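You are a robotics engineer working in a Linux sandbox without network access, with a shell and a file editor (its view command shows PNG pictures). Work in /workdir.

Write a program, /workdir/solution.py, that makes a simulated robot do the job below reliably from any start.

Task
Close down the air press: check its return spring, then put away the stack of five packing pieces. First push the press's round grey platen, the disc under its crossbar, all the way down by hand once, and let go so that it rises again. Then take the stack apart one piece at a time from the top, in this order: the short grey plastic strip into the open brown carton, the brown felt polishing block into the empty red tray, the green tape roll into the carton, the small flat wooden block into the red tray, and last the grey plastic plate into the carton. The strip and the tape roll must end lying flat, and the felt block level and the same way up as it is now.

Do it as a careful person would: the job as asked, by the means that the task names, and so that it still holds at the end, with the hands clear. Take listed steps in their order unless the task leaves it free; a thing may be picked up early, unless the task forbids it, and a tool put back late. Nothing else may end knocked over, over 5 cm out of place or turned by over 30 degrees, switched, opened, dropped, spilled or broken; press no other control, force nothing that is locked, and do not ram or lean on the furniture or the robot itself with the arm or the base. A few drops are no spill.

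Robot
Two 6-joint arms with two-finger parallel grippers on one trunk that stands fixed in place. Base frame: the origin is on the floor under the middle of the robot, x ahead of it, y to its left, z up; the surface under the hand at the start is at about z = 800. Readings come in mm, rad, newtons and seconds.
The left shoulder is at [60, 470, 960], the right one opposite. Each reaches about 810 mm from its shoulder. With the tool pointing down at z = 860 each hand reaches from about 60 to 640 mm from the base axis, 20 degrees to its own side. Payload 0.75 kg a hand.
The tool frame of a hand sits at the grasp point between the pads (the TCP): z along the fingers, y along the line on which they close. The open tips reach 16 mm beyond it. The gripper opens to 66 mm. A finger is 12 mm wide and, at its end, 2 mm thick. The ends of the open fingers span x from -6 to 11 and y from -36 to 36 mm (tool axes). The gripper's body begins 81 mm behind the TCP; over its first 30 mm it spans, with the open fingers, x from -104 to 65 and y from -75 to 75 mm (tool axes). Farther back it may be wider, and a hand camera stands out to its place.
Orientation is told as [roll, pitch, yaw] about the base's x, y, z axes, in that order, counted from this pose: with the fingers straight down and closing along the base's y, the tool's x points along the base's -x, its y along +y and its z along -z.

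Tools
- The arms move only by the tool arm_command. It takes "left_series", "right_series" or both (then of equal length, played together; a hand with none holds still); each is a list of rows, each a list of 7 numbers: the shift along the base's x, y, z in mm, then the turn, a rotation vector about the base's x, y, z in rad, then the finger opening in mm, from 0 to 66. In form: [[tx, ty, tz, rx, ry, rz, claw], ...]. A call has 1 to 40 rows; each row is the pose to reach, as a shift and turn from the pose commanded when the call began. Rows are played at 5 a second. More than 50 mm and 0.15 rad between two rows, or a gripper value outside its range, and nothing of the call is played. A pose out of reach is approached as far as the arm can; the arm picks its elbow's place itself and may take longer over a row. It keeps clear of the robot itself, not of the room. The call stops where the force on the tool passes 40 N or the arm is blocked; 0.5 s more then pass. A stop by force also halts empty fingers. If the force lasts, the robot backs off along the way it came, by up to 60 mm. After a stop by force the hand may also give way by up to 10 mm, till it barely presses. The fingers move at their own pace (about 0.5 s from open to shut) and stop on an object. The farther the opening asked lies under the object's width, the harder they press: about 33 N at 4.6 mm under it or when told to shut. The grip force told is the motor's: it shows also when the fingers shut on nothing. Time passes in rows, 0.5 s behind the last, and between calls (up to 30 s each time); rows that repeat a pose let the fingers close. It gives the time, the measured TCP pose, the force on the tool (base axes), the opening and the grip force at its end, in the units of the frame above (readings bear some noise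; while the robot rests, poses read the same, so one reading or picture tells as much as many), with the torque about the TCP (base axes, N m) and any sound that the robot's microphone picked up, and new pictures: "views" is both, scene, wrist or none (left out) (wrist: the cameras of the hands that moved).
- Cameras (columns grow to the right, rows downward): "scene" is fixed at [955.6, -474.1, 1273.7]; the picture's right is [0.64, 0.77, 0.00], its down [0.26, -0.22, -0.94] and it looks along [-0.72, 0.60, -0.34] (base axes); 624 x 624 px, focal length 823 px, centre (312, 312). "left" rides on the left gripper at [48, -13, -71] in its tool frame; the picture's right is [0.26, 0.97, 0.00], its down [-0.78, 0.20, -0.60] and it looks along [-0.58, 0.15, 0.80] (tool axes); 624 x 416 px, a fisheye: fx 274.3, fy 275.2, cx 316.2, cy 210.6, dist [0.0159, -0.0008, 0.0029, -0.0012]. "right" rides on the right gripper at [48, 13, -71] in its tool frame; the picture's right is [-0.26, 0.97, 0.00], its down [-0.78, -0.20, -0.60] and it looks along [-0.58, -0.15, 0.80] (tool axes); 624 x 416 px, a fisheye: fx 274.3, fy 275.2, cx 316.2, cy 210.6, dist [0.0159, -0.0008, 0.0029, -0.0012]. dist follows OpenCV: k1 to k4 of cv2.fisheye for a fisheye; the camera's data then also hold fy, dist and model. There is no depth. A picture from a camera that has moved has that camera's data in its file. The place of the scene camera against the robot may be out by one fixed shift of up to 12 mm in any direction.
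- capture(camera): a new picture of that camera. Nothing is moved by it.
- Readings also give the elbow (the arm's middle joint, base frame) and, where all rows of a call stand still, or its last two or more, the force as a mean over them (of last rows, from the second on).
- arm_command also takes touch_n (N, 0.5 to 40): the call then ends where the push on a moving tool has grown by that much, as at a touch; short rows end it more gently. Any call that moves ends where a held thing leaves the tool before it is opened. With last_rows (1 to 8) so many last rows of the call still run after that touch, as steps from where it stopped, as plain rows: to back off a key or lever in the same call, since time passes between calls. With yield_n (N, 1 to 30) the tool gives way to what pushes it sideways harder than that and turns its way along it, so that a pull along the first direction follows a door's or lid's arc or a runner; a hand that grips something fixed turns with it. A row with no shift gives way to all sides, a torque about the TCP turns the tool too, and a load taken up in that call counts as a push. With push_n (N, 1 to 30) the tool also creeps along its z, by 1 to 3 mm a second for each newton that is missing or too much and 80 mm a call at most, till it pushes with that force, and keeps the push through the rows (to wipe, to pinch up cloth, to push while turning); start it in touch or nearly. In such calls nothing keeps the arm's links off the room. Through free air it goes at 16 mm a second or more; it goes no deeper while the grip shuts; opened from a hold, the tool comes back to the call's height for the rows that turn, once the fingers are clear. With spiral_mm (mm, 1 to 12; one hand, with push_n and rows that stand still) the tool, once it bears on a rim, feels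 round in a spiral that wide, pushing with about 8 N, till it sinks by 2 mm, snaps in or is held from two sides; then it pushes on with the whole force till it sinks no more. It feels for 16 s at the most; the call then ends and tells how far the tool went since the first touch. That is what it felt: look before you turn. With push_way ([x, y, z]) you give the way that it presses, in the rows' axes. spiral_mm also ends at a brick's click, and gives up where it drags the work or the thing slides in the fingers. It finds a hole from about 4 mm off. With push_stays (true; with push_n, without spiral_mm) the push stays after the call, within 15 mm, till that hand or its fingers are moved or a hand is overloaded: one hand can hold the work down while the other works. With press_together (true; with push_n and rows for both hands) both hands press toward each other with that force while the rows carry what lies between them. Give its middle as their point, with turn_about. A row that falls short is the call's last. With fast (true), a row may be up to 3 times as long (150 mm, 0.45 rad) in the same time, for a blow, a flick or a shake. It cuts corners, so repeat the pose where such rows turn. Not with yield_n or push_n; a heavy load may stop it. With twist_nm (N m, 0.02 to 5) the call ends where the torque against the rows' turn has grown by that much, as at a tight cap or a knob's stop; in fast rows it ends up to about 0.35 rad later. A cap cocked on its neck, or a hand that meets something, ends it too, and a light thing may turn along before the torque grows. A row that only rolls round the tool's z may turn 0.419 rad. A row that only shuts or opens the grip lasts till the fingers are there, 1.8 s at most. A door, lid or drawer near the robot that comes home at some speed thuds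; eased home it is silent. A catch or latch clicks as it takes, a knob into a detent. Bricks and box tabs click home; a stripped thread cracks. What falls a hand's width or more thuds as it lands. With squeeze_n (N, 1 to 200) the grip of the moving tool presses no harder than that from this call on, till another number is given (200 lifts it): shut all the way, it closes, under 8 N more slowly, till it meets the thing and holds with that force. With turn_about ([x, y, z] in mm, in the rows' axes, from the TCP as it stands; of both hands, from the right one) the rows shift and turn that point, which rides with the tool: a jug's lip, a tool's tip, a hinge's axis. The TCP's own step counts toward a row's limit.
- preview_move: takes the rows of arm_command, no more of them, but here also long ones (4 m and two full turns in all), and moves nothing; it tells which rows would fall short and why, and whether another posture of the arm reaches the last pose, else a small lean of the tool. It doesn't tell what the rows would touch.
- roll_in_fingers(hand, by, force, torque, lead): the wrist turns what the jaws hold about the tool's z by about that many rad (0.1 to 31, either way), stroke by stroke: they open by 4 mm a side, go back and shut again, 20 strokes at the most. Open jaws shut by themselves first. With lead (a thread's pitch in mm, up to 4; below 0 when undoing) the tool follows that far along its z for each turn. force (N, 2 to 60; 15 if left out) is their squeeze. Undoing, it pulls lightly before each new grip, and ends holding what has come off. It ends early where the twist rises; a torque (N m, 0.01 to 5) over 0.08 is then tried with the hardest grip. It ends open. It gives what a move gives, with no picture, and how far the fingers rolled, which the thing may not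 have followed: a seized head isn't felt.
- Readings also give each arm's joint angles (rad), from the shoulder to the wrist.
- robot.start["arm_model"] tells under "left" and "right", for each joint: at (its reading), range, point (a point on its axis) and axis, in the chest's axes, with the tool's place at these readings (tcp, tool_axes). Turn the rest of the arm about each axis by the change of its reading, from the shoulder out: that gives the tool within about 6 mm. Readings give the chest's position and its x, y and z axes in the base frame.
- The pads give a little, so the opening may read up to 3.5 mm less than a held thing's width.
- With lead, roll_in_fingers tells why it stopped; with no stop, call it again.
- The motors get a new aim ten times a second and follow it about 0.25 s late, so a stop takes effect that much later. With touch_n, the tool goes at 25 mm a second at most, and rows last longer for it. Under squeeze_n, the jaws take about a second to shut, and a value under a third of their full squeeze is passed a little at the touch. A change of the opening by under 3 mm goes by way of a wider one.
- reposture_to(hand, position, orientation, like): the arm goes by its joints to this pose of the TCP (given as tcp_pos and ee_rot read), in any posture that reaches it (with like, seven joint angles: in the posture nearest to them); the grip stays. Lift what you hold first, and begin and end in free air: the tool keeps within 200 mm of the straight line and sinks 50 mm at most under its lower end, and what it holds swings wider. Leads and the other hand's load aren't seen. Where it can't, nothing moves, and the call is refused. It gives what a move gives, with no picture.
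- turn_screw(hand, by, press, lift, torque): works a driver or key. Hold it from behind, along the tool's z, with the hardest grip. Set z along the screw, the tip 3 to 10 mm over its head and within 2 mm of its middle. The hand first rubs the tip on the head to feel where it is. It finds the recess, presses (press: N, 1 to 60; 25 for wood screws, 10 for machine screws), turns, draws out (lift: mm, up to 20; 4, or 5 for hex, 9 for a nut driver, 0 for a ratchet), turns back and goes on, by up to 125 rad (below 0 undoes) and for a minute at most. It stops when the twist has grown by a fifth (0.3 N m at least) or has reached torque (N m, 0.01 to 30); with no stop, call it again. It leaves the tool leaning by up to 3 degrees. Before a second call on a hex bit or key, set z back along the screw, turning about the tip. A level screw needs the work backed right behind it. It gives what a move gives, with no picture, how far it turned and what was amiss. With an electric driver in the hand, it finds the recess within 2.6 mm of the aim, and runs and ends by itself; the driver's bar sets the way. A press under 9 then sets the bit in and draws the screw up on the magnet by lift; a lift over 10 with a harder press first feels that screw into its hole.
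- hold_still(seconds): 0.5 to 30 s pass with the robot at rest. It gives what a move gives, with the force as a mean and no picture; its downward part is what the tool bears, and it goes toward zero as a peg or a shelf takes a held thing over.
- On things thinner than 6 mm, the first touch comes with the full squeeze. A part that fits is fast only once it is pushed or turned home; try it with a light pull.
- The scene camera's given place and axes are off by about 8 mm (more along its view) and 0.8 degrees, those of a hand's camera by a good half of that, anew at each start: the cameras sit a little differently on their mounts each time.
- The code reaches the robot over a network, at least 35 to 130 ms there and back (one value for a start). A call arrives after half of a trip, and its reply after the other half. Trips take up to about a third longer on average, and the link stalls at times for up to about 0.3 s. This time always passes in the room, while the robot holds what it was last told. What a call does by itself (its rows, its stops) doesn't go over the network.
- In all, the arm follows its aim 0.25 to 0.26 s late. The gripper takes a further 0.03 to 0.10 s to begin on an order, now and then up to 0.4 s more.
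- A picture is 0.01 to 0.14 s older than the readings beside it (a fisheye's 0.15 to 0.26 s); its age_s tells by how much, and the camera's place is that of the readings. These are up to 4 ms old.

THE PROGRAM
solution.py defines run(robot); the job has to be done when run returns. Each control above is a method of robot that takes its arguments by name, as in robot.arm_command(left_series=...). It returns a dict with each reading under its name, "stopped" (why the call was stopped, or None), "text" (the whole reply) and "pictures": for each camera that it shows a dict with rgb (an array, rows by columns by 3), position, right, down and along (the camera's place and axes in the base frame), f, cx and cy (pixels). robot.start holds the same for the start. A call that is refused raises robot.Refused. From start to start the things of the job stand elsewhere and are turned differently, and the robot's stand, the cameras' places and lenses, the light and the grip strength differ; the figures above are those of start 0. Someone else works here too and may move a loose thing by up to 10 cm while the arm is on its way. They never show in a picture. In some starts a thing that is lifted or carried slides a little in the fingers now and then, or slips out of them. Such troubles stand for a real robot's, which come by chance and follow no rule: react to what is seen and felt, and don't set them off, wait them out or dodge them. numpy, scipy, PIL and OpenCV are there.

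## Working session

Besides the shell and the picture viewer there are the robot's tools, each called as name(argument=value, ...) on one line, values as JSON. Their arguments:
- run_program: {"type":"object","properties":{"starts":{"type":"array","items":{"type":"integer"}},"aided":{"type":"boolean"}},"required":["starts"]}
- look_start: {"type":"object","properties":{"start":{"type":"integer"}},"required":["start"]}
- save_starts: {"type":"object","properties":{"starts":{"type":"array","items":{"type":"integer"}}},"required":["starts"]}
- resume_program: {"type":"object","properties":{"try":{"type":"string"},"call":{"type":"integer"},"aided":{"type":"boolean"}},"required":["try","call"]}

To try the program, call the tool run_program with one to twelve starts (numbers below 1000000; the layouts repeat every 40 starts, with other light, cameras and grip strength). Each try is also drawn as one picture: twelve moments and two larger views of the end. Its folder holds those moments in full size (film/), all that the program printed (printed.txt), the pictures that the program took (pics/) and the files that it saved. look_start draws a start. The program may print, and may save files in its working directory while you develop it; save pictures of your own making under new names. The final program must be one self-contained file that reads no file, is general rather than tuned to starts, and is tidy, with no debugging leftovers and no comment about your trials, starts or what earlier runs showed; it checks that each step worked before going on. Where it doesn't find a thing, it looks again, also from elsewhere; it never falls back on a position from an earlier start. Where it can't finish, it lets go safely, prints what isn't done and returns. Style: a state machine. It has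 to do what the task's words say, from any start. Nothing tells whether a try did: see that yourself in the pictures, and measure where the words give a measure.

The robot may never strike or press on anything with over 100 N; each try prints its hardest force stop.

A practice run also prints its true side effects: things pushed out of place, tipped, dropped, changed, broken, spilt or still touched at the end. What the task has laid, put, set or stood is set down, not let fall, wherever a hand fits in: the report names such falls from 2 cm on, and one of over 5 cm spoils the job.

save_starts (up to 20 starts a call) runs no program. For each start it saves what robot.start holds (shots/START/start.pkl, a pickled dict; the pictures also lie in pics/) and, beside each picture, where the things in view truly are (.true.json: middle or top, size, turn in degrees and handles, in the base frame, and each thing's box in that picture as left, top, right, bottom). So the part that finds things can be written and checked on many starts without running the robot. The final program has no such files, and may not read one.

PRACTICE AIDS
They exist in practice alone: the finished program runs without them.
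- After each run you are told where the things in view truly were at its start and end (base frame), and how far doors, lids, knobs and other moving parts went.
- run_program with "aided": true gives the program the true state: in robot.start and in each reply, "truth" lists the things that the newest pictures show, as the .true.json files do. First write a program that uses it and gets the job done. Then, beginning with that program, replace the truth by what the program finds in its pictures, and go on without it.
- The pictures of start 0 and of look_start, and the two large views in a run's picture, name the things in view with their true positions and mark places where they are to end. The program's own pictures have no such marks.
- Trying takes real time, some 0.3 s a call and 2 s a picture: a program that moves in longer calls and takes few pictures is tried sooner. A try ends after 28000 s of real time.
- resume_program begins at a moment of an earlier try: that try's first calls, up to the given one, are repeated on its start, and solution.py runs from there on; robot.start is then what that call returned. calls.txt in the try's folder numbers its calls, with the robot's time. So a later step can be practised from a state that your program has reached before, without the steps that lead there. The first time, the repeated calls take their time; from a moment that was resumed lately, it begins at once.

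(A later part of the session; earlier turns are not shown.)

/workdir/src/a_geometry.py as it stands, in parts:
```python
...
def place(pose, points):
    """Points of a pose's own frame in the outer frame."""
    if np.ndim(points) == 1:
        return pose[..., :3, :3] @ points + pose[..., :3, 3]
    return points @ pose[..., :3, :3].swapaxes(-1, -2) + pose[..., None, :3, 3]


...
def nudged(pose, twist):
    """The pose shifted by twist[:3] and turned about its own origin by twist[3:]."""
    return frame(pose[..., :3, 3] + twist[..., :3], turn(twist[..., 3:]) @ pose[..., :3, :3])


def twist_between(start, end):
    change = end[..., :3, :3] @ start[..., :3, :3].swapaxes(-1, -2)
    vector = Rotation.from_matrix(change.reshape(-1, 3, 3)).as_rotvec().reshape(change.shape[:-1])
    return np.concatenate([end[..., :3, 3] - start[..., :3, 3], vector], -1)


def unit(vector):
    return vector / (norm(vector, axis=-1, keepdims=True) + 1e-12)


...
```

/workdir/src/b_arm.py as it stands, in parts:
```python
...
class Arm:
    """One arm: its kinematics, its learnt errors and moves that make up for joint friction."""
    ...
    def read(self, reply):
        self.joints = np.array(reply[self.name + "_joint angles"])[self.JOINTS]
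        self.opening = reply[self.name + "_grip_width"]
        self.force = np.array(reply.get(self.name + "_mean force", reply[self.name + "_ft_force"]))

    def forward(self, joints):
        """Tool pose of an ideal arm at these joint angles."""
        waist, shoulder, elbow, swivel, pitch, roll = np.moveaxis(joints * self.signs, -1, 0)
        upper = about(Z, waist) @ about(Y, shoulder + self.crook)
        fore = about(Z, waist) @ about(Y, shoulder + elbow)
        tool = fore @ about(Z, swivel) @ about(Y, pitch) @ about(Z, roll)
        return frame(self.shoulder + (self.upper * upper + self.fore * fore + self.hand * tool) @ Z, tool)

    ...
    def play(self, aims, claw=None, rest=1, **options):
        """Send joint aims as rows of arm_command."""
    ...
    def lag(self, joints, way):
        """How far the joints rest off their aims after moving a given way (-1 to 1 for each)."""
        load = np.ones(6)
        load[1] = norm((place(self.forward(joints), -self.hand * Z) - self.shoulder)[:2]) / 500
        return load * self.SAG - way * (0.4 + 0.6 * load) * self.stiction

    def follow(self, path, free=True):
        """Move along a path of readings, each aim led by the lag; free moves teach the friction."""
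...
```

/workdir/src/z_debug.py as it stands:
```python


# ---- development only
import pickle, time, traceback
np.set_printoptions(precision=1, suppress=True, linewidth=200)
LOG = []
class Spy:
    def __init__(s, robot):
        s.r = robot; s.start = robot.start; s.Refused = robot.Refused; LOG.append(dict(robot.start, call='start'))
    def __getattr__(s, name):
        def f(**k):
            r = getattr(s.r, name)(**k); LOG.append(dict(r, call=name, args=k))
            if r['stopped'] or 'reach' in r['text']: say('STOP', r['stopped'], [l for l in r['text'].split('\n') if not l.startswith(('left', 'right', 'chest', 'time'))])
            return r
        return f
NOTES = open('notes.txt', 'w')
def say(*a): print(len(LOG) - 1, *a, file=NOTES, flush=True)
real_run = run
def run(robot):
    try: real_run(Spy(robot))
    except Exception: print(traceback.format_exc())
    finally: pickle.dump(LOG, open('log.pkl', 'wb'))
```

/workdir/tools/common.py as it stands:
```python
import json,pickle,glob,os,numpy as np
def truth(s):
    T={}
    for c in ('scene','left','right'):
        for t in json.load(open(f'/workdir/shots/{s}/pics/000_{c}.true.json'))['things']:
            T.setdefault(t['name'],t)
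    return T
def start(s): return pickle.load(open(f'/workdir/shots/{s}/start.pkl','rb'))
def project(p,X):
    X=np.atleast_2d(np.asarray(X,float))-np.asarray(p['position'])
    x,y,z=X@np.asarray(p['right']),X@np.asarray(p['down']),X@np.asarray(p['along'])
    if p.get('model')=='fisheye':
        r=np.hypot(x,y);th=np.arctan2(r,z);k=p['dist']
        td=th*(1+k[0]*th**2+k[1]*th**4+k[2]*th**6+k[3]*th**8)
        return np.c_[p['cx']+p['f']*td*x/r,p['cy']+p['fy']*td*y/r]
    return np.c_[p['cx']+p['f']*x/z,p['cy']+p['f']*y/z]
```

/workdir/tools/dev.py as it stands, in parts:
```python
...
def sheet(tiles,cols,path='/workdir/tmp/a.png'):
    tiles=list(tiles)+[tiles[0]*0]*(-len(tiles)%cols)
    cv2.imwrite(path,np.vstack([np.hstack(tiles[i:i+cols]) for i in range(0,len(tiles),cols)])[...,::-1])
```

```bash
cd /workdir && cat > tools/t11.py <<'E'
exec(open('/workdir/tools/dev.py').read())
run=sys.argv[1];h=sys.argv[3] if len(sys.argv)>3 else 'right'
L=pickle.load(open(f'runs/{run}/log.pkl','rb'));a=Arm(types.SimpleNamespace(start=L[0]),h);cmd=a.forward(a.joints)
for i,r in enumerate(L[1:],1):
    if h+'_series' not in r['args']: continue
    cmd=nudged(cmd,np.array(r['args'][h+'_series'][-1][:6]));a.read(r);q=a.joints;P=a.forward(q)
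    J=twist_between(P,a.forward(q+1e-5*np.eye(6)))/1e-5;tau=J[:,:3]@a.force/1e3+J[:,3:]@np.array(r[h+'_ft_torque'])
    w=lambda P:place(P,-a.hand*Z)-a.shoulder;u=unit(w(P));t=unit(np.cross(Z,u))
    if i>=int(sys.argv[2]): print(i,'q',(q*1e3).round().astype(int),'tau',tau,'Fr,t,p',np.array([u,t,np.cross(u,t)])@a.force,'stretch %.2f cmd %.2f'%(norm(w(P)),norm(w(cmd))),'tcp-fk',np.array(r[h+'_tcp_pos'])-P[:3,3],'dz %.1f'%(P-cmd)[2,3])
print(a.crook,a.upper+a.fore);print(L[-2]['text']);print(L[-1]['text'])
E
python3 tools/t11.py 007_start3 11; python3 tools/t11.py 007_start9 19 | head -19
```

```text
11 q [1094  272 1452 -342 1126 1401] tau [ 1.4 -0.1 -5.1 -0.1 -3.6  0.1] Fr,t,p [18.6  0.7 -6.8] stretch 490.30 cmd 491.02 tcp-fk [ 0.2  0.5 -0.2] dz -13.4
12 q [  822   597  1189 -1073   651  1726] tau [-1.9 -0.5  3.5  0.7  2.9  0.1] Fr,t,p [-18.8   0.7   4.8] stretch 532.74 cmd 535.85 tcp-fk [-0.3  0.6  0.3] dz -4.7
13 q [  822   597  1189 -1073   651  1726] tau [-2.  -1.   3.1  0.6  2.8  0.1] Fr,t,p [-18.3   0.5   5.4] stretch 532.74 cmd 535.85 tcp-fk [-0.2  0.7  0.5] dz -4.7
14 q [ 757  784  941 -972  602 1585] tau [-2.2 -1.1  3.2  0.3  3.3 -0. ] Fr,t,p [-23.5   0.4   5.8] stretch 564.35 cmd 568.77 tcp-fk [-0.1  0.6 -0.2] dz -4.5
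15 q [ 757  785  941 -970  602 1585] tau [-1.9 -0.7  3.3  0.3  3.1 -0. ] Fr,t,p [-23.    0.7   5.2] stretch 564.35 cmd 568.77 tcp-fk [0.2 0.6 0.8] dz -5.4
16 q [ 730  958  661 -841  651 1415] tau [-3.  -0.5  3.   0.   3.6 -0. ] Fr,t,p [-29.3  -0.7   5. ] stretch 589.60 cmd 593.22 tcp-fk [-0.1  0.1 -0.2] dz -4.9
17 q [ 730  958  660 -840  651 1415] tau [-3.1 -0.6  3.  -0.   3.5 -0.1] Fr,t,p [-28.7  -0.9   5.2] stretch 589.67 cmd 593.22 tcp-fk [-0.  -0.1 -0.5] dz -4.6
18 q [ 721 1026  546 -791  672 1353] tau [-3.9 -0.8  2.4 -0.2  3.6 -0. ] Fr,t,p [-29.5  -1.9   5.2] stretch 596.65 cmd 599.40 tcp-fk [0.  0.2 0.2] dz -6.2
19 q [ 721 1025  552 -805  668 1358] tau [ 2.2  2.4 -0.7  0.2 -2.6 -0.1] Fr,t,p [20.8  0.3 -6.7] stretch 596.33 cmd 598.25 tcp-fk [-0.   0.3  0.3] dz -29.9
20 q [ 721 1019  562 -812  668 1372] tau [ 5.1  1.5 -2.5  0.3 -4.4  0. ] Fr,t,p [34.2  2.8 -7.2] stretch 595.78 cmd 597.93 tcp-fk [-0.2  0.2 -0.1] dz -30.5
21 q [ 721 1016  555 -808  674 1370] tau [-1.3  4.5  3.3  0.4  1.3 -0.1] Fr,t,p [-7.3 -1.3 -5.3] stretch 596.16 cmd 598.95 tcp-fk [-0.1  0.4  0.1] dz -33.7
22 q [ 723 1018  569 -820  663 1356] tau [ 0.8 -3.6 -2.5 -0.7 -1.  -0.2] Fr,t,p [3.4 0.6 4.3] stretch 595.39 cmd 597.91 tcp-fk [-0.2  0.3 -0.2] dz -1.4
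23 q [ 723 1018  559 -798  672 1377] tau [-4.7 -0.2  2.8 -0.3  3.9 -0.1] Fr,t,p [-29.8  -3.    4.6] stretch 595.95 cmd 599.03 tcp-fk [ 0.7 -0.4  0.6] dz -6.4
24 q [ 721 1072  459 -763  689 1314] tau [-2.9 -1.4  1.4 -0.3  3.2 -0.1] Fr,t,p [-27.6  -0.8   5.8] stretch 600.67 cmd 604.08 tcp-fk [ 0.4 -0.6 -0.3] dz -2.3
25 q [ 719 1087  426 -738  705 1281] tau [-1.5 -3.3 -0.1 -0.5  2.3 -0.1] Fr,t,p [-24.3   0.7   7.8] stretch 601.90 cmd 604.63 tcp-fk [ 0.4 -0.2 -0.3] dz 1.5
26 q [ 717 1087  440 -771  689 1295] tau [ 5.8 -5.7 -4.9 -0.3 -3.5 -0.2] Fr,t,p [21.1  5.8  5.2] stretch 601.40 cmd 604.04 tcp-fk [-0.4  0.4  0.6] dz 3.6
27 q [ 716 1084  435 -750  705 1300] tau [ 2.1 -5.3 -3.9 -0.5 -2.1 -0.1] Fr,t,p [10.1  1.7  5.6] stretch 601.58 cmd 603.96 tcp-fk [ 0.7 -0.2  0.6] dz 6.7
28 q [ 717 1079  452 -770  695 1309] tau [ 5.  -6.9 -5.8 -0.6 -3.8 -0.2] Fr,t,p [22.8  4.4  6.4] stretch 600.94 cmd 603.67 tcp-fk [0.3 0.1 0.9] dz 8.5
29 q [ 716 1084  436 -754  703 1304] tau [ 0.  -5.2 -2.1 -0.7  0.6 -0.2] Fr,t,p [-12.4   1.5   8.8] stretch 601.54 cmd 603.94 tcp-fk [ 0.3 -0.3  0.2] dz 12.9
30 q [ 714 1086  431 -745  705 1297] tau [ 2.1 -7.1 -4.2 -0.7 -1.2 -0.1] Fr,t,p [2.5 3.  9.6] stretch 601.72 cmd 603.69 tcp-fk [-0.   0.2  0.6] dz 15.8
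31 q [ 716 1086  433 -749  703 1297] tau [ 0.4 -7.9 -3.7 -0.9  0.2 -0.1] Fr,t,p [-11.6   2.   12.5] stretch 601.65 cmd 603.22 tcp-fk [ 0.6 -0.8  0.6] dz 18.8
32 q [ 717 1072  469 -778  684 1306] tau [ 2.4 -8.1 -4.6 -1.  -1.1 -0.4] Fr,t,p [-1.8  3.7 11.4] stretch 600.26 cmd 602.78 tcp-fk [0.  0.1 0.6] dz 21.0
33 q [ 714 1077  449 -750  695 1300] tau [ 0.1 -8.4 -3.4 -1.1  0.9 -0.3] Fr,t,p [-19.1   2.4  14.1] stretch 601.06 cmd 603.68 tcp-fk [ 0.1  0.3 -0.1] dz 25.8
34 q [ 714 1086  433 -747  702 1293] tau [ 0.3 -9.7 -4.2 -1.3  0.8 -0.3] Fr,t,p [-19.    2.9  15.9] stretch 601.65 cmd 603.90 tcp-fk [-0.2  0.6  0.4] dz 28.3
35 q [ 716 1082  445 -763  695 1300] tau [  5.6 -11.9  -8.2  -1.1  -3.7  -0.3] Fr,t,p [17.3  6.3 14.3] stretch 601.21 cmd 603.49 tcp-fk [0.1 0.1 0.2] dz 31.4
36 q [ 716 1087  431 -757  703 1302] tau [  3.5 -12.   -8.   -1.3  -3.2  -0.3] Fr,t,p [12.6  3.7 14.7] stretch 601.72 cmd 603.54 tcp-fk [ 0.1  0.1 -0.7] dz 35.5
37 q [ 716 1082  443 -763  696 1302] tau [  3.8 -11.6  -7.5  -1.6  -2.8  -0.5] Fr,t,p [ 8.5  4.6 14.8] stretch 601.28 cmd 603.10 tcp-fk [-0.   0.  -0.7] dz 38.5
38 q [ 716 1080  445 -757  696 1302] tau [  1.3 -12.1  -6.8  -1.7  -1.4  -0.5] Fr,t,p [-3.9  2.4 16.9] stretch 601.21 cmd 603.11 tcp-fk [ 0.3 -0.5 -0.5] dz 41.5
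39 q [ 716 1082  440 -752  700 1295] tau [  4.4 -13.6  -9.9  -1.6  -4.9  -0.4] Fr,t,p [24.7  3.6 15.1] stretch 601.40 cmd 603.19 tcp-fk [ 0.6 -0.5 -0.6] dz 44.5
40 q [ 716 1082  442 -752  698 1295] tau [  4.9 -13.7  -9.9  -1.5  -4.9  -0.4] Fr,t,p [23.6  4.3 15.4] stretch 601.32 cmd 603.19 tcp-fk [ 0.7 -0.7  0.1] dz 43.8
41 q [ 716 1082  445 -757  696 1297] tau [  4.6 -15.1 -10.2  -1.7  -4.2  -0.4] Fr,t,p [17.1  4.9 18.5] stretch 601.21 cmd 603.09 tcp-fk [ 0.5 -0.4  0.6] dz 46.4
42 q [ 716 1080  450 -763  693 1307] tau [  4.2 -15.1 -10.   -1.8  -3.9  -0.4] Fr,t,p [14.9  4.4 18.7] stretch 601.02 cmd 603.04 tcp-fk [ 0.4 -0.3  0.3] dz 50.5
43 q [ 716 1079  452 -759  693 1307] tau [  3.6 -15.2  -9.7  -2.1  -3.5  -0.6] Fr,t,p [ 8.   4.1 19.4] stretch 600.94 cmd 603.18 tcp-fk [ 0.8 -0.3 -0.1] dz 53.9
44 q [ 712 1082  443 -742  696 1297] tau [  0.3 -15.2  -7.5  -2.1  -0.2  -0.5] Fr,t,p [-19.8   2.7  23.2] stretch 601.28 cmd 603.32 tcp-fk [-0.3  0.8  0.1] dz 58.8
45 q [ 714 1084  452 -752  693 1306] tau [  0.8 -14.6  -7.   -2.   -0.1  -0.6] Fr,t,p [-19.9   3.2  22.3] stretch 600.94 cmd 603.10 tcp-fk [ 0.1  0.  -0.3] dz 59.6
46 q [ 714 1094  442 -754  698 1309] tau [ -1.2 -15.3  -7.5  -2.3   0.1  -0.5] Fr,t,p [-20.7   0.5  23.3] stretch 601.32 cmd 603.02 tcp-fk [-0.1  0.6 -0.3] dz 61.2
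47 q [ 712 1093  464 -757  682 1318] tau [  6.4 -16.8 -12.3  -2.1  -6.   -0.6] Fr,t,p [28.6  5.8 18.9] stretch 600.47 cmd 602.43 tcp-fk [-0.   0.6 -0. ] dz 58.8
48 q [ 710 1091  478 -752  672 1316] tau [  5.3 -16.7 -12.2  -2.3  -5.8  -0.7] Fr,t,p [28.3  4.5 18.7] stretch 599.89 cmd 602.46 tcp-fk [-0.3  0.6  0.2] dz 59.2
49 q [ 707 1094  466 -726  679 1314] tau [ -0.9 -15.5  -7.5  -2.5   0.2  -0.5] Fr,t,p [-22.    1.7  23.6] stretch 600.39 cmd 602.93 tcp-fk [-0.3  0.6  0.1] dz 64.0
50 q [ 707 1098  459 -723  682 1309] tau [  1.5 -18.1 -10.1  -2.4  -1.5  -0.4] Fr,t,p [-6.4  3.7 25.8] stretch 600.67 cmd 602.91 tcp-fk [0.  0.7 0.4] dz 69.0
51 q [ 709 1101  476 -740  668 1307] tau [  4.9 -19.7 -13.3  -2.3  -5.2  -0.5] Fr,t,p [21.2  5.  24.2] stretch 599.97 cmd 602.60 tcp-fk [ 0.2 -0.1 -0.5] dz 67.3
52 q [ 709 1101  476 -742  668 1307] tau [  4.9 -19.3 -12.9  -2.2  -4.9  -0.5] Fr,t,p [19.7  5.2 23.9] stretch 599.97 cmd 602.60 tcp-fk [ 0.1  0.1 -1. ] dz 67.5
53 q [ 709 1105  469 -733  672 1314] tau [  4.4 -20.4 -13.1  -2.5  -4.5  -0.6] Fr,t,p [14.5  4.9 26.1] stretch 600.26 cmd 602.86 tcp-fk [ 0.5 -0.5  0.1] dz 70.8
54 q [ 707 1105  476 -731  668 1314] tau [  0.1 -17.2  -8.2  -2.9   0.4  -0.8] Fr,t,p [-23.    3.6  26.5] stretch 599.97 cmd 602.83 tcp-fk [0.1 0.3 0.4] dz 72.7
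55 q [ 709 1103  473 -740  670 1314] tau [ 0.4 -1.9 -1.3 -0.2 -0.2 -0. ] Fr,t,p [3.2 0.8 2.7] stretch 600.10 cmd 603.05 tcp-fk [ 0.3  0.1 -0.3] dz 80.9
0.1959724099836344 605.8998772363752
time: 105.5
left_tcp_pos: [246.7, 452.3, 1100.4]
left_ee_rot: [0.0, -0.005, 0.003]
left_ft_force: [1.3, -0.3, 0.6]
left_ft_torque: [-0.02, 0.0, -0.01]
left_grip_width: 66.0
left_finger_force: 0.0
left_joint angles: [0.094, -0.559, 0.0, 1.948, 0.0, 1.747, 0.098]
left_elbow: [-47.9, 480.0, 1246.0]
right_tcp_pos: [684.4, -45.1, 945.3]
right_ee_rot: [0.696, -0.916, -0.591]
right_ft_force: [-22.3, -14.3, 23.3]
right_ft_torque: [-0.95, -0.99, -0.42]
right_grip_width: 64.2
right_finger_force: 0.1
right_joint angles: [0.707, 1.105, 0.0, 0.476, -0.731, 0.668, 1.314]
right_elbow: [284.0, -278.0, 1042.0]
right joints allow a turn about the tool's z of: [1.571, -4.363]
chest position: [-0.4, 0.0, 960.2]
chest axes: [[1.0, 0.0, 0.0006], [0.0, 1.0, -0.0002], [-0.0006, 0.0002, 1.0]]
time: 106.6
left_tcp_pos: [246.7, 452.2, 1100.4]
left_ee_rot: [0.0, -0.005, 0.003]
left_ft_force: [0.8, 0.2, 0.5]
left_ft_torque: [0.01, 0.01, 0.04]
left_grip_width: 66.0
left_finger_force: 0.1
left_joint angles: [0.094, -0.559, 0.0, 1.948, 0.0, 1.747, 0.098]
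left_elbow: [-47.9, 480.0, 1246.0]
right_tcp_pos: [684.5, -44.8, 948.0]
right_ee_rot: [0.697, -0.925, -0.592]
right_ft_force: [1.6, 2.4, 3.1]
right_ft_torque: [-0.3, 0.3, -0.39]
right_grip_width: 65.8
right_finger_force: 0.1
right_joint angles: [0.709, 1.103, 0.0, 0.473, -0.74, 0.67, 1.314]
right_elbow: [284.0, -278.0, 1042.0]
right joints allow a turn about the tool's z of: [1.745, -4.363]
chest position: [-0.1, -0.2, 960.2]
chest axes: [[1.0, 0.0, 0.0003], [0.0, 1.0, 0.0], [-0.0003, 0.0, 1.0]]
stops so far: 1, the hardest at 40 N
stopped in row 3 (right hand): the force on the tool passed its limit at 40 N (the readings are from after the stop); the commanded pose is now the measured one
19 q [  749   958   552  -614  1143 -2436] tau [-3.2  2.7  5.9  0.2  6.6 -0. ] Fr,t,p [-34.    0.7   4.6] stretch 596.24 cmd 594.99 tcp-fk [ 0.6 -0.4 -0.1] dz -6.5
20 q [  745  1005   480  -611  1152 -2456] tau [-3.4  0.7  4.2 -0.2  5.9  0. ] Fr,t,p [-33.7   0.2   6.7] stretch 599.72 cmd 597.58 tcp-fk [0.3 0.1 0.2] dz -3.0
21 q [  745   998   497  -623  1138 -2452] tau [ 0.2 -2.7 -0.5 -0.6  1.2 -0.2] Fr,t,p [-9.1  1.6  6. ] stretch 598.97 cmd 596.79 tcp-fk [-0.3  0.6 -0.7] dz 1.4
22 q [  745  1004   483  -614  1150 -2461] tau [-1.7 -1.2  2.  -0.5  3.9 -0.2] Fr,t,p [-23.8   0.9   7.3] stretch 599.59 cmd 596.75 tcp-fk [ 0.1 -0.5  0.4] dz 4.8
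23 q [  744   998   494  -616  1148 -2456] tau [  5.3 -10.1  -9.3  -1.1  -6.5  -0.2] Fr,t,p [34.1  3.1  7.8] stretch 599.10 cmd 596.07 tcp-fk [-0.1  0.3 -0.2] dz 8.5
24 q [  744   990   511  -620  1138 -2449] tau [ 4.8 -9.7 -9.4 -1.3 -6.9 -0.4] Fr,t,p [36.6  1.8  6.7] stretch 598.32 cmd 595.90 tcp-fk [-0.1  0.4 -0. ] dz 12.1
25 q [  742   995   494  -604  1154 -2452] tau [-0.7 -3.1  0.6 -0.9  2.9 -0.4] Fr,t,p [-20.3   1.7   9.3] stretch 599.10 cmd 596.54 tcp-fk [ 0.1 -0.1  0.3] dz 16.0
26 q [  742   995   494  -606  1154 -2450] tau [ 2.1 -9.9 -6.7 -1.5 -2.8 -0.3] Fr,t,p [13.1  1.5 12.4] stretch 599.10 cmd 596.37 tcp-fk [-0.1 -0.1  0. ] dz 20.4
27 q [  745   991   508  -623  1145 -2440] tau [  3.2 -10.7  -7.5  -1.6  -3.3  -0.3] Fr,t,p [15.2  3.  12.9] stretch 598.46 cmd 596.20 tcp-fk [-0.2  0.1 -0.4] dz 24.2
28 q [  745   991   508  -623  1145 -2440] tau [  3.4 -11.1  -7.7  -1.5  -3.4  -0.2] Fr,t,p [15.2  3.2 13.6] stretch 598.46 cmd 596.20 tcp-fk [-0.3  0.1 -0.4] dz 24.2
29 q [  745   990   511  -623  1143 -2440] tau [  5.5 -14.3 -10.9  -2.   -5.6  -0.3] Fr,t,p [28.1  4.9 15.8] stretch 598.32 cmd 596.68 tcp-fk [-0.3  0.1 -0.2] dz 27.6
30 q [  744   991   504  -613  1148 -2454] tau [ 0.4 -8.9 -2.7 -1.6  2.4 -0.3] Fr,t,p [-17.4   3.8  17.8] stretch 598.65 cmd 597.27 tcp-fk [ 0.2 -0.3 -0.7] dz 32.0
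31 q [  742   997   494  -607  1154 -2454] tau [ 0.4 -9.6 -2.7 -1.7  2.9 -0.3] Fr,t,p [-21.2   4.4  19.7] stretch 599.10 cmd 597.56 tcp-fk [-0.1  0.3  0.7] dz 34.8
32 q [  742  1004   478  -606  1161 -2456] tau [ -0.2 -10.1  -2.   -1.9   4.5  -0.3] Fr,t,p [-29.5   5.   22.6] stretch 599.80 cmd 597.40 tcp-fk [-0.3  0.2 -0.3] dz 40.0
33 q [  742  1000   492  -609  1152 -2443] tau [  3.1 -16.2  -9.1  -2.3  -1.5  -0.2] Fr,t,p [ 5.4  5.2 24.1] stretch 599.19 cmd 596.52 tcp-fk [-0.   0.2 -0.2] dz 42.3
34 q [  742  1000   496  -613  1150 -2440] tau [  4.9 -18.9 -11.7  -2.4  -3.5  -0.2] Fr,t,p [15.9  6.6 25.9] stretch 599.01 cmd 596.24 tcp-fk [-0.2  0.6  0.6] dz 46.2
35 q [  744   998   503  -614  1145 -2440] tau [  4.9 -19.3 -11.5  -2.5  -2.8  -0.1] Fr,t,p [12.   7.2 27.4] stretch 598.69 cmd 596.15 tcp-fk [ 0.5 -0.6 -0.2] dz 50.3
36 q [  745  1004   506  -623  1143 -2447] tau [-1.2  0.4  1.8 -0.   2.3 -0. ] Fr,t,p [-14.    0.3   2.5] stretch 598.55 cmd 596.39 tcp-fk [-0.   0.3  0.5] dz 51.1
0.19614658740288915 605.8076124841762
```

```bash
cd /workdir && python3 -c "
exec(open('tools/dev.py').read())
F=sorted(glob.glob('runs/007_start3/pics/*right.png'))[-4:]+sorted(glob.glob('runs/007_start9/pics/*right.png'))[-2:]
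print(F)
sheet([cv2.resize((255*(cv2.imread(f)[...,::-1]/255.)**.6).astype('u1'),None,fx=1.4,fy=1.4) for f in F],2)
"; cat > solution.py <<'E'
def run(robot):
    for i in range(5):
        r=robot.hold_still(seconds=.5);print(r['time'],r['right_tcp_pos'],r['right_ft_force'])
E
```

```text
['runs/007_start3/pics/020_right.png', 'runs/007_start3/pics/023_right.png', 'runs/007_start3/pics/051_right.png', 'runs/007_start3/pics/065_right.png', 'runs/007_start9/pics/024_right.png', 'runs/007_start9/pics/036_right.png']
```

View /workdir/tmp/a.png

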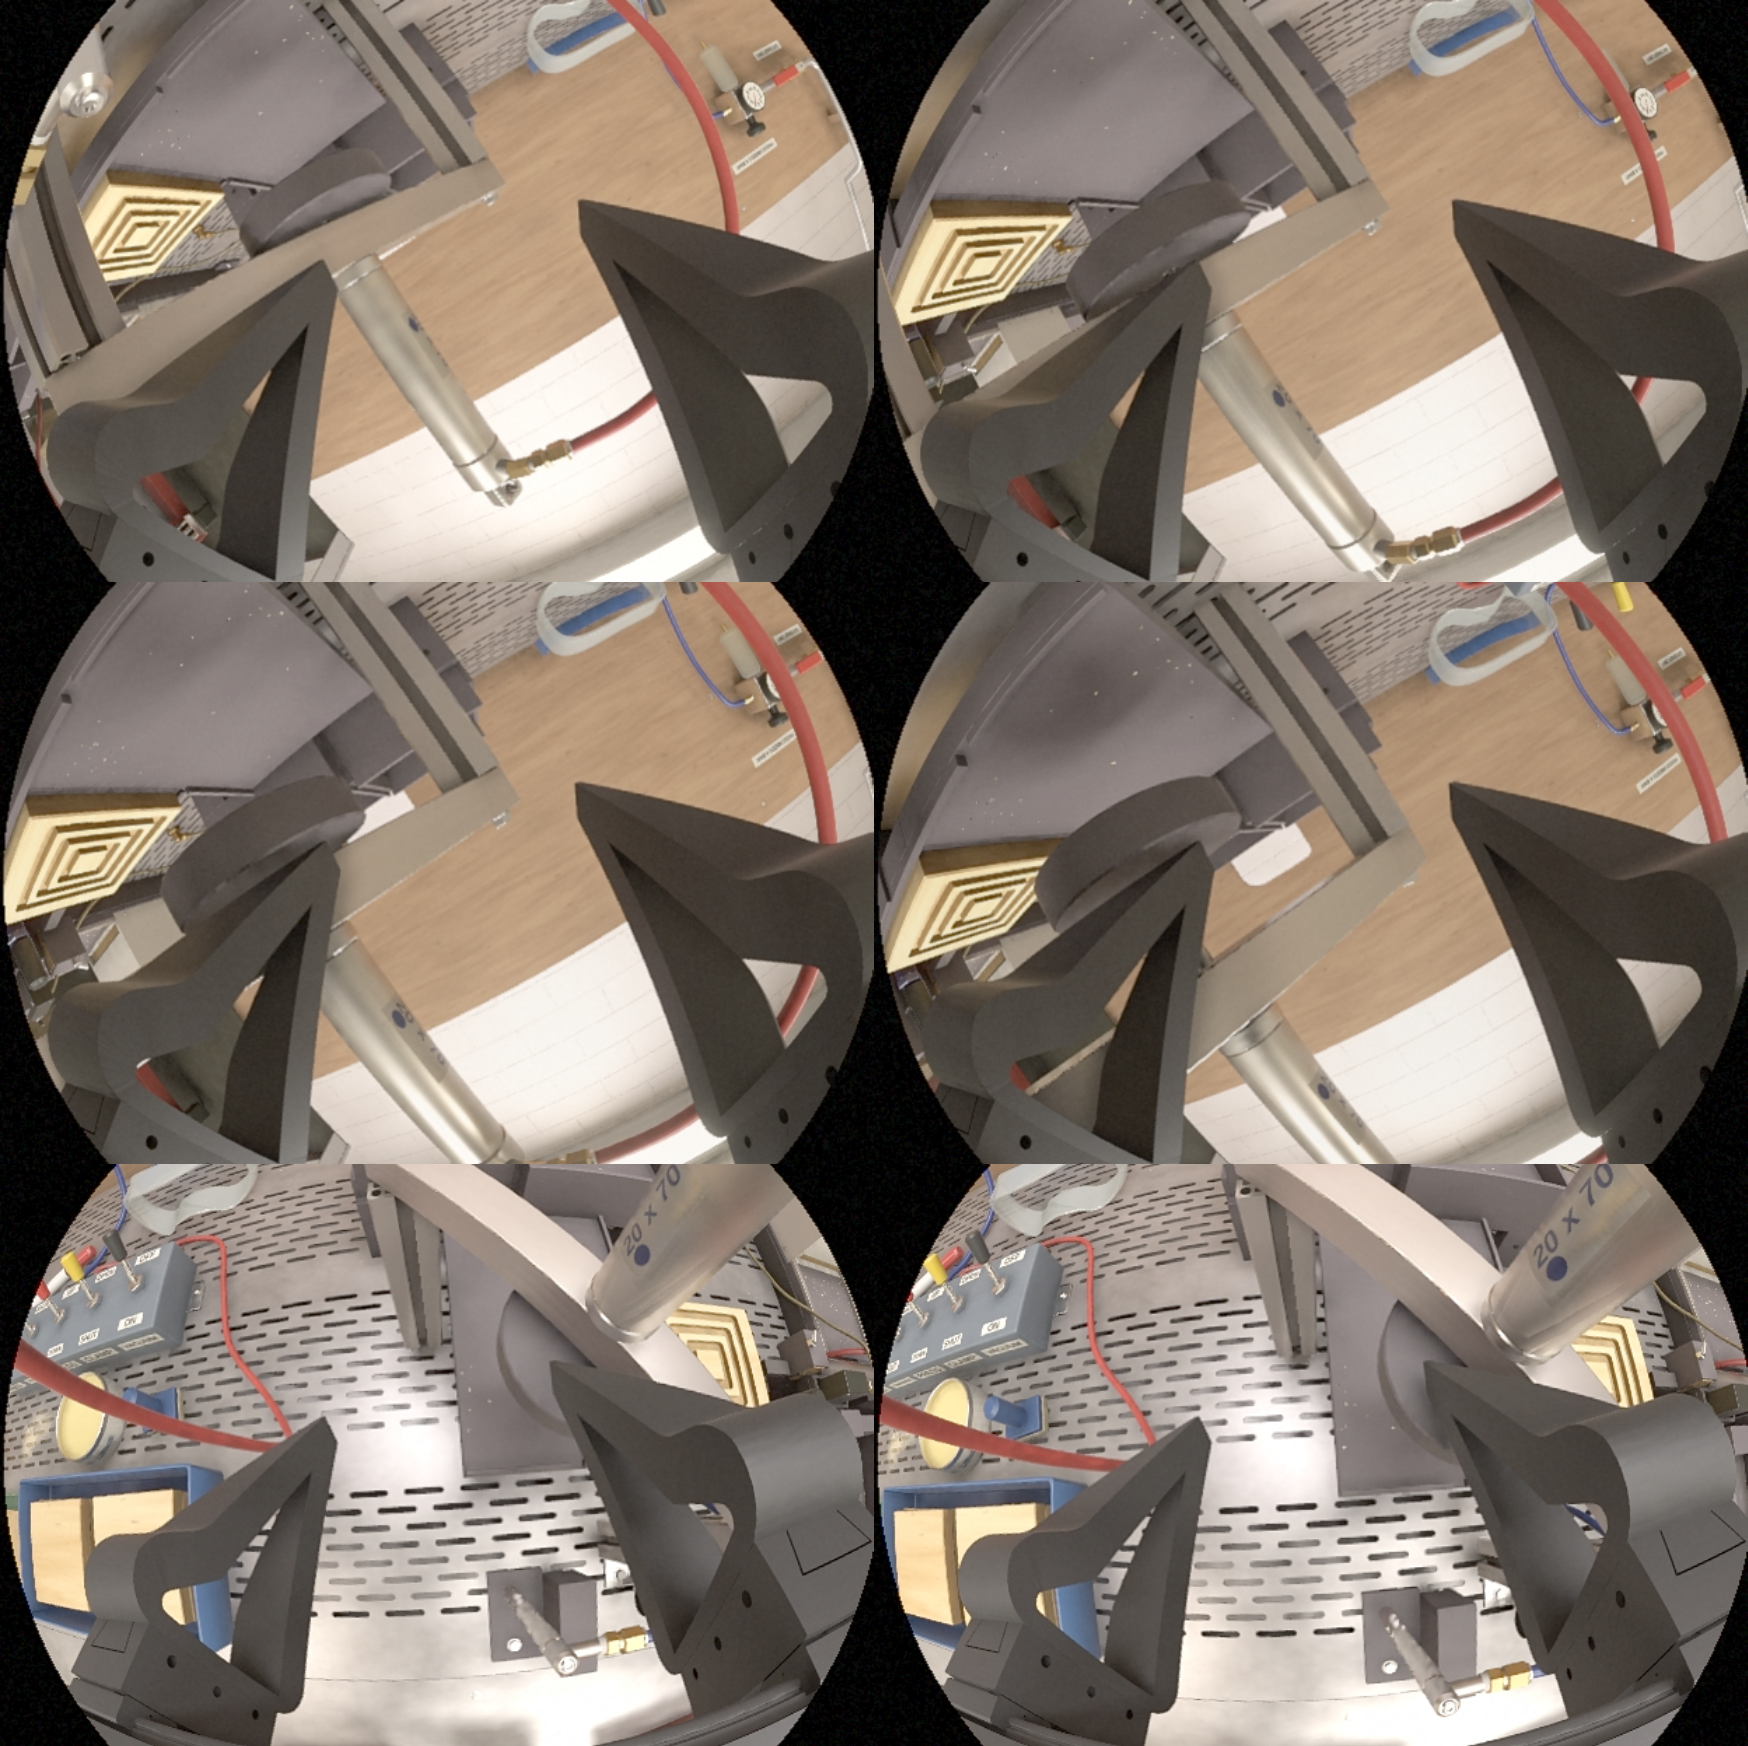

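resume_program(try="007_start3", call=55, aided=true)

```text
start 3: the program ran to its end; ended at 112 s after 5 calls; force stops 1, the hardest at 40 N; side effects: press ram is still touched; picture: runs/008_start3/film.png
truly, at the start (base frame, mm): press platen middle [701.0, -93.0, 946.0], slid to -0.0 (shut 0.0, open 70.0); short grey plastic strip middle [410.0, -80.0, 882.0], turned -90.0 degrees; coaster carton middle [466.0, 76.0, 822.0], turned -171.0 degrees; felt polishing block middle [410.0, -80.0, 858.0], turned -90.0 degrees; red parts tray middle [349.0, -269.0, 816.0], turned 163.0 degrees; insulating tape middle [410.0, -80.0, 832.0], turned -90.0 degrees; wooden packing piece middle [410.0, -80.0, 819.0], turned -90.0 degrees; grey plastic plate middle [410.0, -80.0, 807.0], turned -90.0 degrees; clamp pad middle [577.0, -184.0, 830.0], slid to -0.0 (shut 0.0, open 30.0); pine blank middle [622.0, 197.0, 834.0], turned -88.0 degrees
truly, at the end (base frame, mm): press platen middle [701.0, -93.0, 924.0], slid to 22.0 (shut 0.0, open 70.0); short grey plastic strip middle [410.0, -80.0, 882.0], turned -90.0 degrees; coaster carton middle [466.0, 76.0, 822.0], turned -171.0 degrees; felt polishing block middle [410.0, -80.0, 858.0], turned -90.0 degrees; red parts tray middle [349.0, -269.0, 816.0], turned 163.0 degrees; insulating tape middle [410.0, -80.0, 832.0], turned -90.0 degrees; wooden packing piece middle [410.0, -80.0, 819.0], turned -90.0 degrees; grey plastic plate middle [410.0, -80.0, 807.0], turned -90.0 degrees; grooved pine coaster middle [719.0, -214.0, 864.0], turned -90.0 degrees; clamp pad middle [577.0, -184.0, 830.0], slid to -0.0 (shut 0.0, open 30.0); pine blank middle [622.0, 197.0, 834.0], turned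 -88.0 degrees; thin grey plastic shim middle [948.0, -25.0, 857.0], turned -90.0 degrees; blue glue dauber middle [740.0, 195.0, 826.0], turned -80.0 degrees; pine blank middle [621.0, 197.0, 822.0], turned -88.0 degrees; pine blank middle [622.0, 197.0, 810.0], turned -90.0 degrees; transfer pusher middle [731.0, -319.0, 873.0], slid to -0.0 (shut 0.0, open 122.0)
truly, parts that move: press platen slides from 0 (shut) to 70 (open) mm: -0 at the start, -0 to 31.1 on the way, 22 at the end; clamp pad slides from 0 (shut) to 30 (open) mm: -0 at the start, -0 to -0 on the way, -0 at the end; fittings drawer slides from 0 (shut) to 340 (open) mm: 0 at the start, 0 to 0 on the way, 0 at the end; transfer pusher slides from 0 (shut) to 122 (open) mm: -0 at the start, -0 to -0 on the way, -0 at the end
107.7 [684.4, -44.6, 953.3] [-1.7, -0.8, 3.5]
108.8 [684.3, -44.6, 954.0] [-1.6, 0.0, 4.6]
109.8 [684.6, -44.6, 954.5] [-0.7, 1.5, 4.4]
110.9 [684.7, -44.6, 955.0] [-1.4, 1.5, 4.1]
112.0 [684.7, -44.6, 955.4] [-0.3, 2.4, 4.2]
```

```bash
cd /workdir && cat > tools/mkres.py <<'E'
import sys,pickle,glob,numpy as np
run,f=sys.argv[1:3]
S=pickle.load(open(f'/workdir/runs/{run}/log.pkl','rb'))[0]
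S={k:v for k,v in S.items() if k not in('text','truth')}
S['pictures']={c:{k:(np.asarray(v).tolist()) for k,v in p.items() if k!='rgb'} for c,p in S['pictures'].items()}
src=''.join(open(f).read() for f in sorted(glob.glob('/workdir/src/[a-d]_*.py')))
src+=f'''
array=np.array
S0={S!r}
for p in S0['pictures'].values(): p['rgb']=np.zeros((416,624,3),'u1')
def mkarm(robot,h='right'):
    now=robot.start;robot.start=S0;a=Arm(robot,h);robot.start=now;a.read(now);return a
def info(a):
    P=a.forward(a.joints);u=unit(place(P,-a.hand*Z)-a.shoulder);t=unit(np.cross(Z,u))
    return 'q',(a.joints*1e3).round().astype(int),P[:3,3],'Fr,t,p',np.array([u,t,np.cross(u,t)])@a.force,'|%.0f|'%norm(a.force)
'''+open(f).read()+open('/workdir/src/z_debug.py').read()
open('/workdir/solution.py','w').write(src)
E
cat > tmp/exp3.py <<'E'
def run(robot):
    a=mkarm(robot);a.aim=a.joints-np.array([16.3,-57.9,-4.4,-21.3,-23.2,-25.5])/1e3;say(*info(a))
    def step(d,n=2,rest=1):
        a.play(np.linspace(a.aim,a.aim+np.array(d)/1e3,n+1)[1:],rest=rest);say(d,n,*info(a))
    for i in range(3): step([0,-6,0,0,0,0])
    for i in range(3): step([0,6,0,0,0,0])
    for i in range(3): step([0,.2,0,0,0,0])
    for i in range(5): step([0,0,-4,0,0,0])
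    for i in range(5): step([0,0,4,0,0,0])
    for i in range(3): step([0,-6,0,0,0,0],1,0)
    for i in range(3): step([0,6,0,0,0,0],1,0)
    for f in(20,25,30,30):
        r=robot.arm_command(right_series=[[0,0,0,0,0,0,66]]*15,push_n=f,push_way=[0,0,-1]);a.read(r);say(f,*info(a),r['text'].split('chest axes')[1][70:])
E
python3 tools/mkres.py 007_start3 tmp/exp3.py && python3 -m py_compile solution.py
```

```text
(no output)
```

resume_program(try="007_start3", call=41)

```text
start 3: the program ran to its end; ended at 131 s after 29 calls; force stops 1, the hardest at 40 N; side effects: press ram is still touched; picture: runs/009_start3/film.png
truly, at the start (base frame, mm): press platen middle [701.0, -93.0, 946.0], slid to -0.0 (shut 0.0, open 70.0); short grey plastic strip middle [410.0, -80.0, 882.0], turned -90.0 degrees; coaster carton middle [466.0, 76.0, 822.0], turned -171.0 degrees; felt polishing block middle [410.0, -80.0, 858.0], turned -90.0 degrees; red parts tray middle [349.0, -269.0, 816.0], turned 163.0 degrees; insulating tape middle [410.0, -80.0, 832.0], turned -90.0 degrees; wooden packing piece middle [410.0, -80.0, 819.0], turned -90.0 degrees; grey plastic plate middle [410.0, -80.0, 807.0], turned -90.0 degrees; clamp pad middle [577.0, -184.0, 830.0], slid to -0.0 (shut 0.0, open 30.0); pine blank middle [622.0, 197.0, 834.0], turned -88.0 degrees
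truly, at the end (base frame, mm): press platen middle [701.0, -93.0, 926.0], slid to 20.2 (shut 0.0, open 70.0); short grey plastic strip middle [410.0, -80.0, 882.0], turned -90.0 degrees; coaster carton middle [466.0, 76.0, 822.0], turned -171.0 degrees; felt polishing block middle [410.0, -80.0, 858.0], turned -90.0 degrees; red parts tray middle [349.0, -269.0, 816.0], turned 163.0 degrees; insulating tape middle [410.0, -80.0, 832.0], turned -90.0 degrees; wooden packing piece middle [410.0, -80.0, 819.0], turned -90.0 degrees; grey plastic plate middle [410.0, -80.0, 807.0], turned -90.0 degrees; grooved pine coaster middle [719.0, -214.0, 864.0], turned -90.0 degrees; clamp pad middle [577.0, -184.0, 830.0], slid to -0.0 (shut 0.0, open 30.0); pine blank middle [622.0, 197.0, 834.0], turned -88.0 degrees; thin grey plastic shim middle [948.0, -25.0, 857.0], turned -90.0 degrees; blue glue dauber middle [740.0, 195.0, 826.0], turned -80.0 degrees; pine blank middle [621.0, 197.0, 822.0], turned -88.0 degrees; pine blank middle [622.0, 197.0, 810.0], turned -90.0 degrees; transfer pusher middle [731.0, -319.0, 873.0], slid to -0.0 (shut 0.0, open 122.0)
truly, parts that move: press platen slides from 0 (shut) to 70 (open) mm: -0 at the start, -0 to 26 on the way, 20.2 at the end; clamp pad slides from 0 (shut) to 30 (open) mm: -0 at the start, -0 to -0 on the way, -0 at the end; fittings drawer slides from 0 (shut) to 340 (open) mm: 0 at the start, 0 to 0 on the way, 0 at the end; transfer pusher slides from 0 (shut) to 122 (open) mm: -0 at the start, -0 to -0 on the way, -0 at the end
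```

```bash
cd /workdir && cat runs/009_start3/notes.txt
```

```text
0 q [ 716 1082  445 -757  696 1297] [683.3 -44.4 975.2] Fr,t,p [17.6  5.  17.9] |26|
1 [0, -6, 0, 0, 0, 0] 2 q [ 716 1080  445 -756  698 1306] [683.2 -44.7 976.4] Fr,t,p [ 2.1  2.9 17.4] |18|
2 [0, -6, 0, 0, 0, 0] 2 q [ 716 1082  443 -754  700 1302] [683.1 -44.7 975.4] Fr,t,p [19.5  3.7 13.9] |24|
3 [0, -6, 0, 0, 0, 0] 2 q [ 714 1077  449 -745  698 1300] [683.1 -45.3 975.9] Fr,t,p [-14.    0.9  14. ] |20|
4 [0, 6, 0, 0, 0, 0] 2 q [ 714 1080  443 -747  702 1302] [683.5 -45.8 976.1] Fr,t,p [ 0.5  2.4 16.2] |16|
5 [0, 6, 0, 0, 0, 0] 2 q [ 714 1077  450 -754  696 1306] [683.6 -45.7 976.4] Fr,t,p [-17.    2.5  18.7] |25|
6 [0, 6, 0, 0, 0, 0] 2 q [ 716 1073  464 -773  688 1316] [683.2 -45.3 975.6] Fr,t,p [24.5  5.  16.7] |30|
7 [0, 0.2, 0, 0, 0, 0] 2 q [ 716 1072  468 -775  686 1318] [683.1 -45.3 975. ] Fr,t,p [23.3  6.3 16.5] |29|
8 [0, 0.2, 0, 0, 0, 0] 2 q [ 716 1072  468 -775  686 1318] [683.1 -45.3 975. ] Fr,t,p [21.2  5.6 17.5] |28|
9 [0, 0.2, 0, 0, 0, 0] 2 q [ 716 1077  452 -763  696 1314] [683.2 -45.2 976.3] Fr,t,p [-18.4   1.2  18.9] |26|
10 [0, 0, -4, 0, 0, 0] 2 q [ 716 1080  445 -754  700 1307] [683.  -44.8 976. ] Fr,t,p [-16.8   1.7  18.1] |25|
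11 [0, 0, -4, 0, 0, 0] 2 q [ 716 1082  445 -761  698 1306] [683.5 -45.  975.4] Fr,t,p [22.8  3.8 16.1] |28|
12 [0, 0, -4, 0, 0, 0] 2 q [ 716 1080  447 -754  698 1309] [682.9 -44.6 975.3] Fr,t,p [-16.    2.7  17.9] |24|
13 [0, 0, -4, 0, 0, 0] 2 q [ 714 1082  442 -754  700 1307] [684.  -45.9 975.9] Fr,t,p [ 8.5  3.7 16.8] |19|
14 [0, 0, -4, 0, 0, 0] 2 q [ 714 1080  443 -754  700 1309] [683.9 -46.  976.9] Fr,t,p [-15.2   1.6  17.3] |23|
15 [0, 0, 4, 0, 0, 0] 2 q [ 716 1082  442 -757  700 1311] [683.4 -44.9 976.2] Fr,t,p [19.5  4.6 15. ] |25|
16 [0, 0, 4, 0, 0, 0] 2 q [ 716 1082  442 -759  700 1312] [683.5 -45.  976.3] Fr,t,p [16.5  5.5 16.4] |24|
17 [0, 0, 4, 0, 0, 0] 2 q [ 716 1082  445 -759  698 1307] [683.4 -44.9 975.2] Fr,t,p [-6.7  3.5 18.1] |20|
18 [0, 0, 4, 0, 0, 0] 2 q [ 716 1082  443 -757  700 1307] [683.3 -44.9 975.7] Fr,t,p [12.   4.6 17.5] |22|
19 [0, 0, 4, 0, 0, 0] 2 q [ 716 1082  443 -759  698 1307] [683.5 -44.8 976.1] Fr,t,p [19.1  5.2 16.9] |26|
20 [0, -6, 0, 0, 0, 0] 1 q [ 714 1080  443 -747  702 1299] [683.5 -45.8 976.1] Fr,t,p [-15.5   1.2  16.6] |23|
21 [0, -6, 0, 0, 0, 0] 1 q [ 714 1079  449 -750  698 1300] [683.4 -45.7 974.8] Fr,t,p [22.9  4.4 13.4] |27|
22 [0, -6, 0, 0, 0, 0] 1 q [ 714 1077  447 -747  702 1306] [683.2 -46.  976.5] Fr,t,p [10.7  2.4 13. ] |17|
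23 [0, 6, 0, 0, 0, 0] 1 q [ 714 1065  478 -771  682 1328] [683.2 -46.2 975.7] Fr,t,p [22.8  5.5 12.9] |27|
24 [0, 6, 0, 0, 0, 0] 1 q [ 714 1072  463 -763  691 1319] [683.5 -46.3 975.6] Fr,t,p [-1.2  2.8 17.2] |17|
25 [0, 6, 0, 0, 0, 0] 1 q [ 714 1075  454 -750  696 1304] [683.1 -45.6 975.8] Fr,t,p [-17.8   1.7  18.7] |26|
26 20 q [ 716 1077  480 -785  679 1333] [683.2 -45.4 967.4] Fr,t,p [18.8  5.8 19.9] |28| 
27 25 q [ 716 1080  522 -846  639 1403] [684.5 -45.  955.7] Fr,t,p [13.8  6.9 24.3] |29| 
28 STOP stopped in row 10 (right hand): the force on the tool passed its limit at 40 N (the readings are from after the stop); the commanded pose is now the measured one ['stops so far: 1, the hardest at 40 N', 'stopped in row 10 (right hand): the force on the tool passed its limit at 40 N (the readings are from after the stop); the commanded pose is now the measured one']
28 30 q [ 716 1086  545 -909  606 1457] [686.4 -44.1 949.5] Fr,t,p [ 1.   6.8 29.5] |30| far: 1, the hardest at 40 N
stopped in row 10 (right hand): the force on the tool passed its limit at 40 N (the readings are from after the stop); the commanded pose is now the measured one
29 30 q [  721  1077   621 -1189   518  1700] [689.4 -39.1 953.2] Fr,t,p [ 6.5  3.1 16.4] |18| ops so far: 1, the hardest at 40 N
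```

```bash
cd /workdir && cat > tmp/exp4.py <<'E'
def run(robot):
    a=mkarm(robot);a.aim=a.joints-a.lag(a.joints,0);say(*info(a))
    q0=np.array([1.15,.55,.6,-.75,.9,1.3]);a.follow(np.linspace(a.joints,[1.15,.2,1.2,-.75,.9,1.3],10)[1:]);a.follow(np.linspace(a.joints,q0,10)[1:]);say(*info(a))
    def radial(d,dz=0):
        P=a.forward(a.joints);u=unit(place(P,-a.hand*Z)-a.shoulder)*d
        r=robot.arm_command(right_series=[list(u*k)+[0,0,0,66] for k in(.5,1,1)]);a.read(r);say(d,*info(a),np.degrees(twist_between(a.forward(q0),a.forward(a.joints))[3:]),r['time'])
    for d in [3,2,-1,2,1,1,-1,2,1,1,-1,2,1,-1,2,1,2,2,4,-1,-2,-2,-2,-2]: radial(d)
E
python3 tools/mkres.py 007_start9 tmp/exp4.py && python3 -m py_compile solution.py
```

```text
(no output)
```

resume_program(try="007_start9", call=2)

```text
start 9: the program ran to its end; ended at 39 s after 26 calls; force stops 0; side effects: none; picture: runs/010_start9/film.png
truly, at the start (base frame, mm): press platen middle [651.0, -143.0, 946.0], slid to -0.0 (shut 0.0, open 70.0); short grey plastic strip middle [360.0, -130.0, 882.0], turned -90.0 degrees; coaster carton middle [349.0, 16.0, 822.0], turned -85.0 degrees; felt polishing block middle [360.0, -130.0, 858.0], turned -90.0 degrees; red parts tray middle [328.0, -265.0, 816.0], turned -174.0 degrees; insulating tape middle [360.0, -130.0, 832.0], turned -90.0 degrees; wooden packing piece middle [360.0, -130.0, 819.0], turned -90.0 degrees; grey plastic plate middle [360.0, -130.0, 807.0], turned -90.0 degrees; clamp pad middle [527.0, -234.0, 830.0], slid to -0.0 (shut 0.0, open 30.0); work lamp button middle [454.0, -452.0, 1541.0], slid to -0.0 (shut 0.0, open 4.0); cork pad middle [565.0, 415.0, 811.0], turned -90.0 degrees;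 grooved pine coaster middle [555.0, 555.0, 806.0], turned -82.0 degrees; cork pad middle [566.0, 413.0, 808.0], turned -93.0 degrees; cork pad middle [565.0, 416.0, 805.0], turned -88.0 degrees; green cork tray middle [565.0, 415.0, 809.0], turned -90.0 degrees
truly, at the end (base frame, mm): press platen middle [651.0, -143.0, 946.0], slid to -0.0 (shut 0.0, open 70.0); short grey plastic strip middle [360.0, -130.0, 882.0], turned -90.0 degrees; coaster carton middle [349.0, 16.0, 822.0], turned -85.0 degrees; felt polishing block middle [360.0, -130.0, 858.0], turned -90.0 degrees; red parts tray middle [328.0, -265.0, 816.0], turned -174.0 degrees; insulating tape middle [360.0, -130.0, 832.0], turned -90.0 degrees; wooden packing piece middle [360.0, -130.0, 819.0], turned -90.0 degrees; grey plastic plate middle [360.0, -130.0, 807.0], turned -90.0 degrees; cork pad middle [565.0, 415.0, 811.0], turned -90.0 degrees; cork pad middle [566.0, 413.0, 808.0], turned -93.0 degrees; cork pad middle [565.0, 416.0, 805.0], turned -88.0 degrees; green cork tray middle [565.0, 415.0, 809.0], turned -90.0 degrees; grooved pine coaster middle [555.0, 555.0, 806.0], turned -82.0 degrees; pine blank middle [572.0, 147.0, 834.0], turned -88.0 degrees; tools drawer middle [356.0, 507.0, 675.0], slid to 0.0 (shut 0.0, open 340.0); pine blank middle [571.0, 147.0, 822.0], turned -88.0 degrees
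truly, parts that move: press platen slides from 0 (shut) to 70 (open) mm: -0 at the start, -0 to -0 on the way, -0 at the end; clamp pad slides from 0 (shut) to 30 (open) mm: -0 at the start, -0 to -0 on the way, -0 at the end; work lamp button slides from 0 (shut) to 4 (open) mm: -0 at the start, -0 to -0 on the way, -0 at the end; tools drawer slides from 0 (shut) to 340 (open) mm: 0 at the start, 0 to 0 on the way, 0 at the end; fittings drawer slides from 0 (shut) to 340 (open) mm: 0 at the start, 0 to 0 on the way, 0 at the end
```

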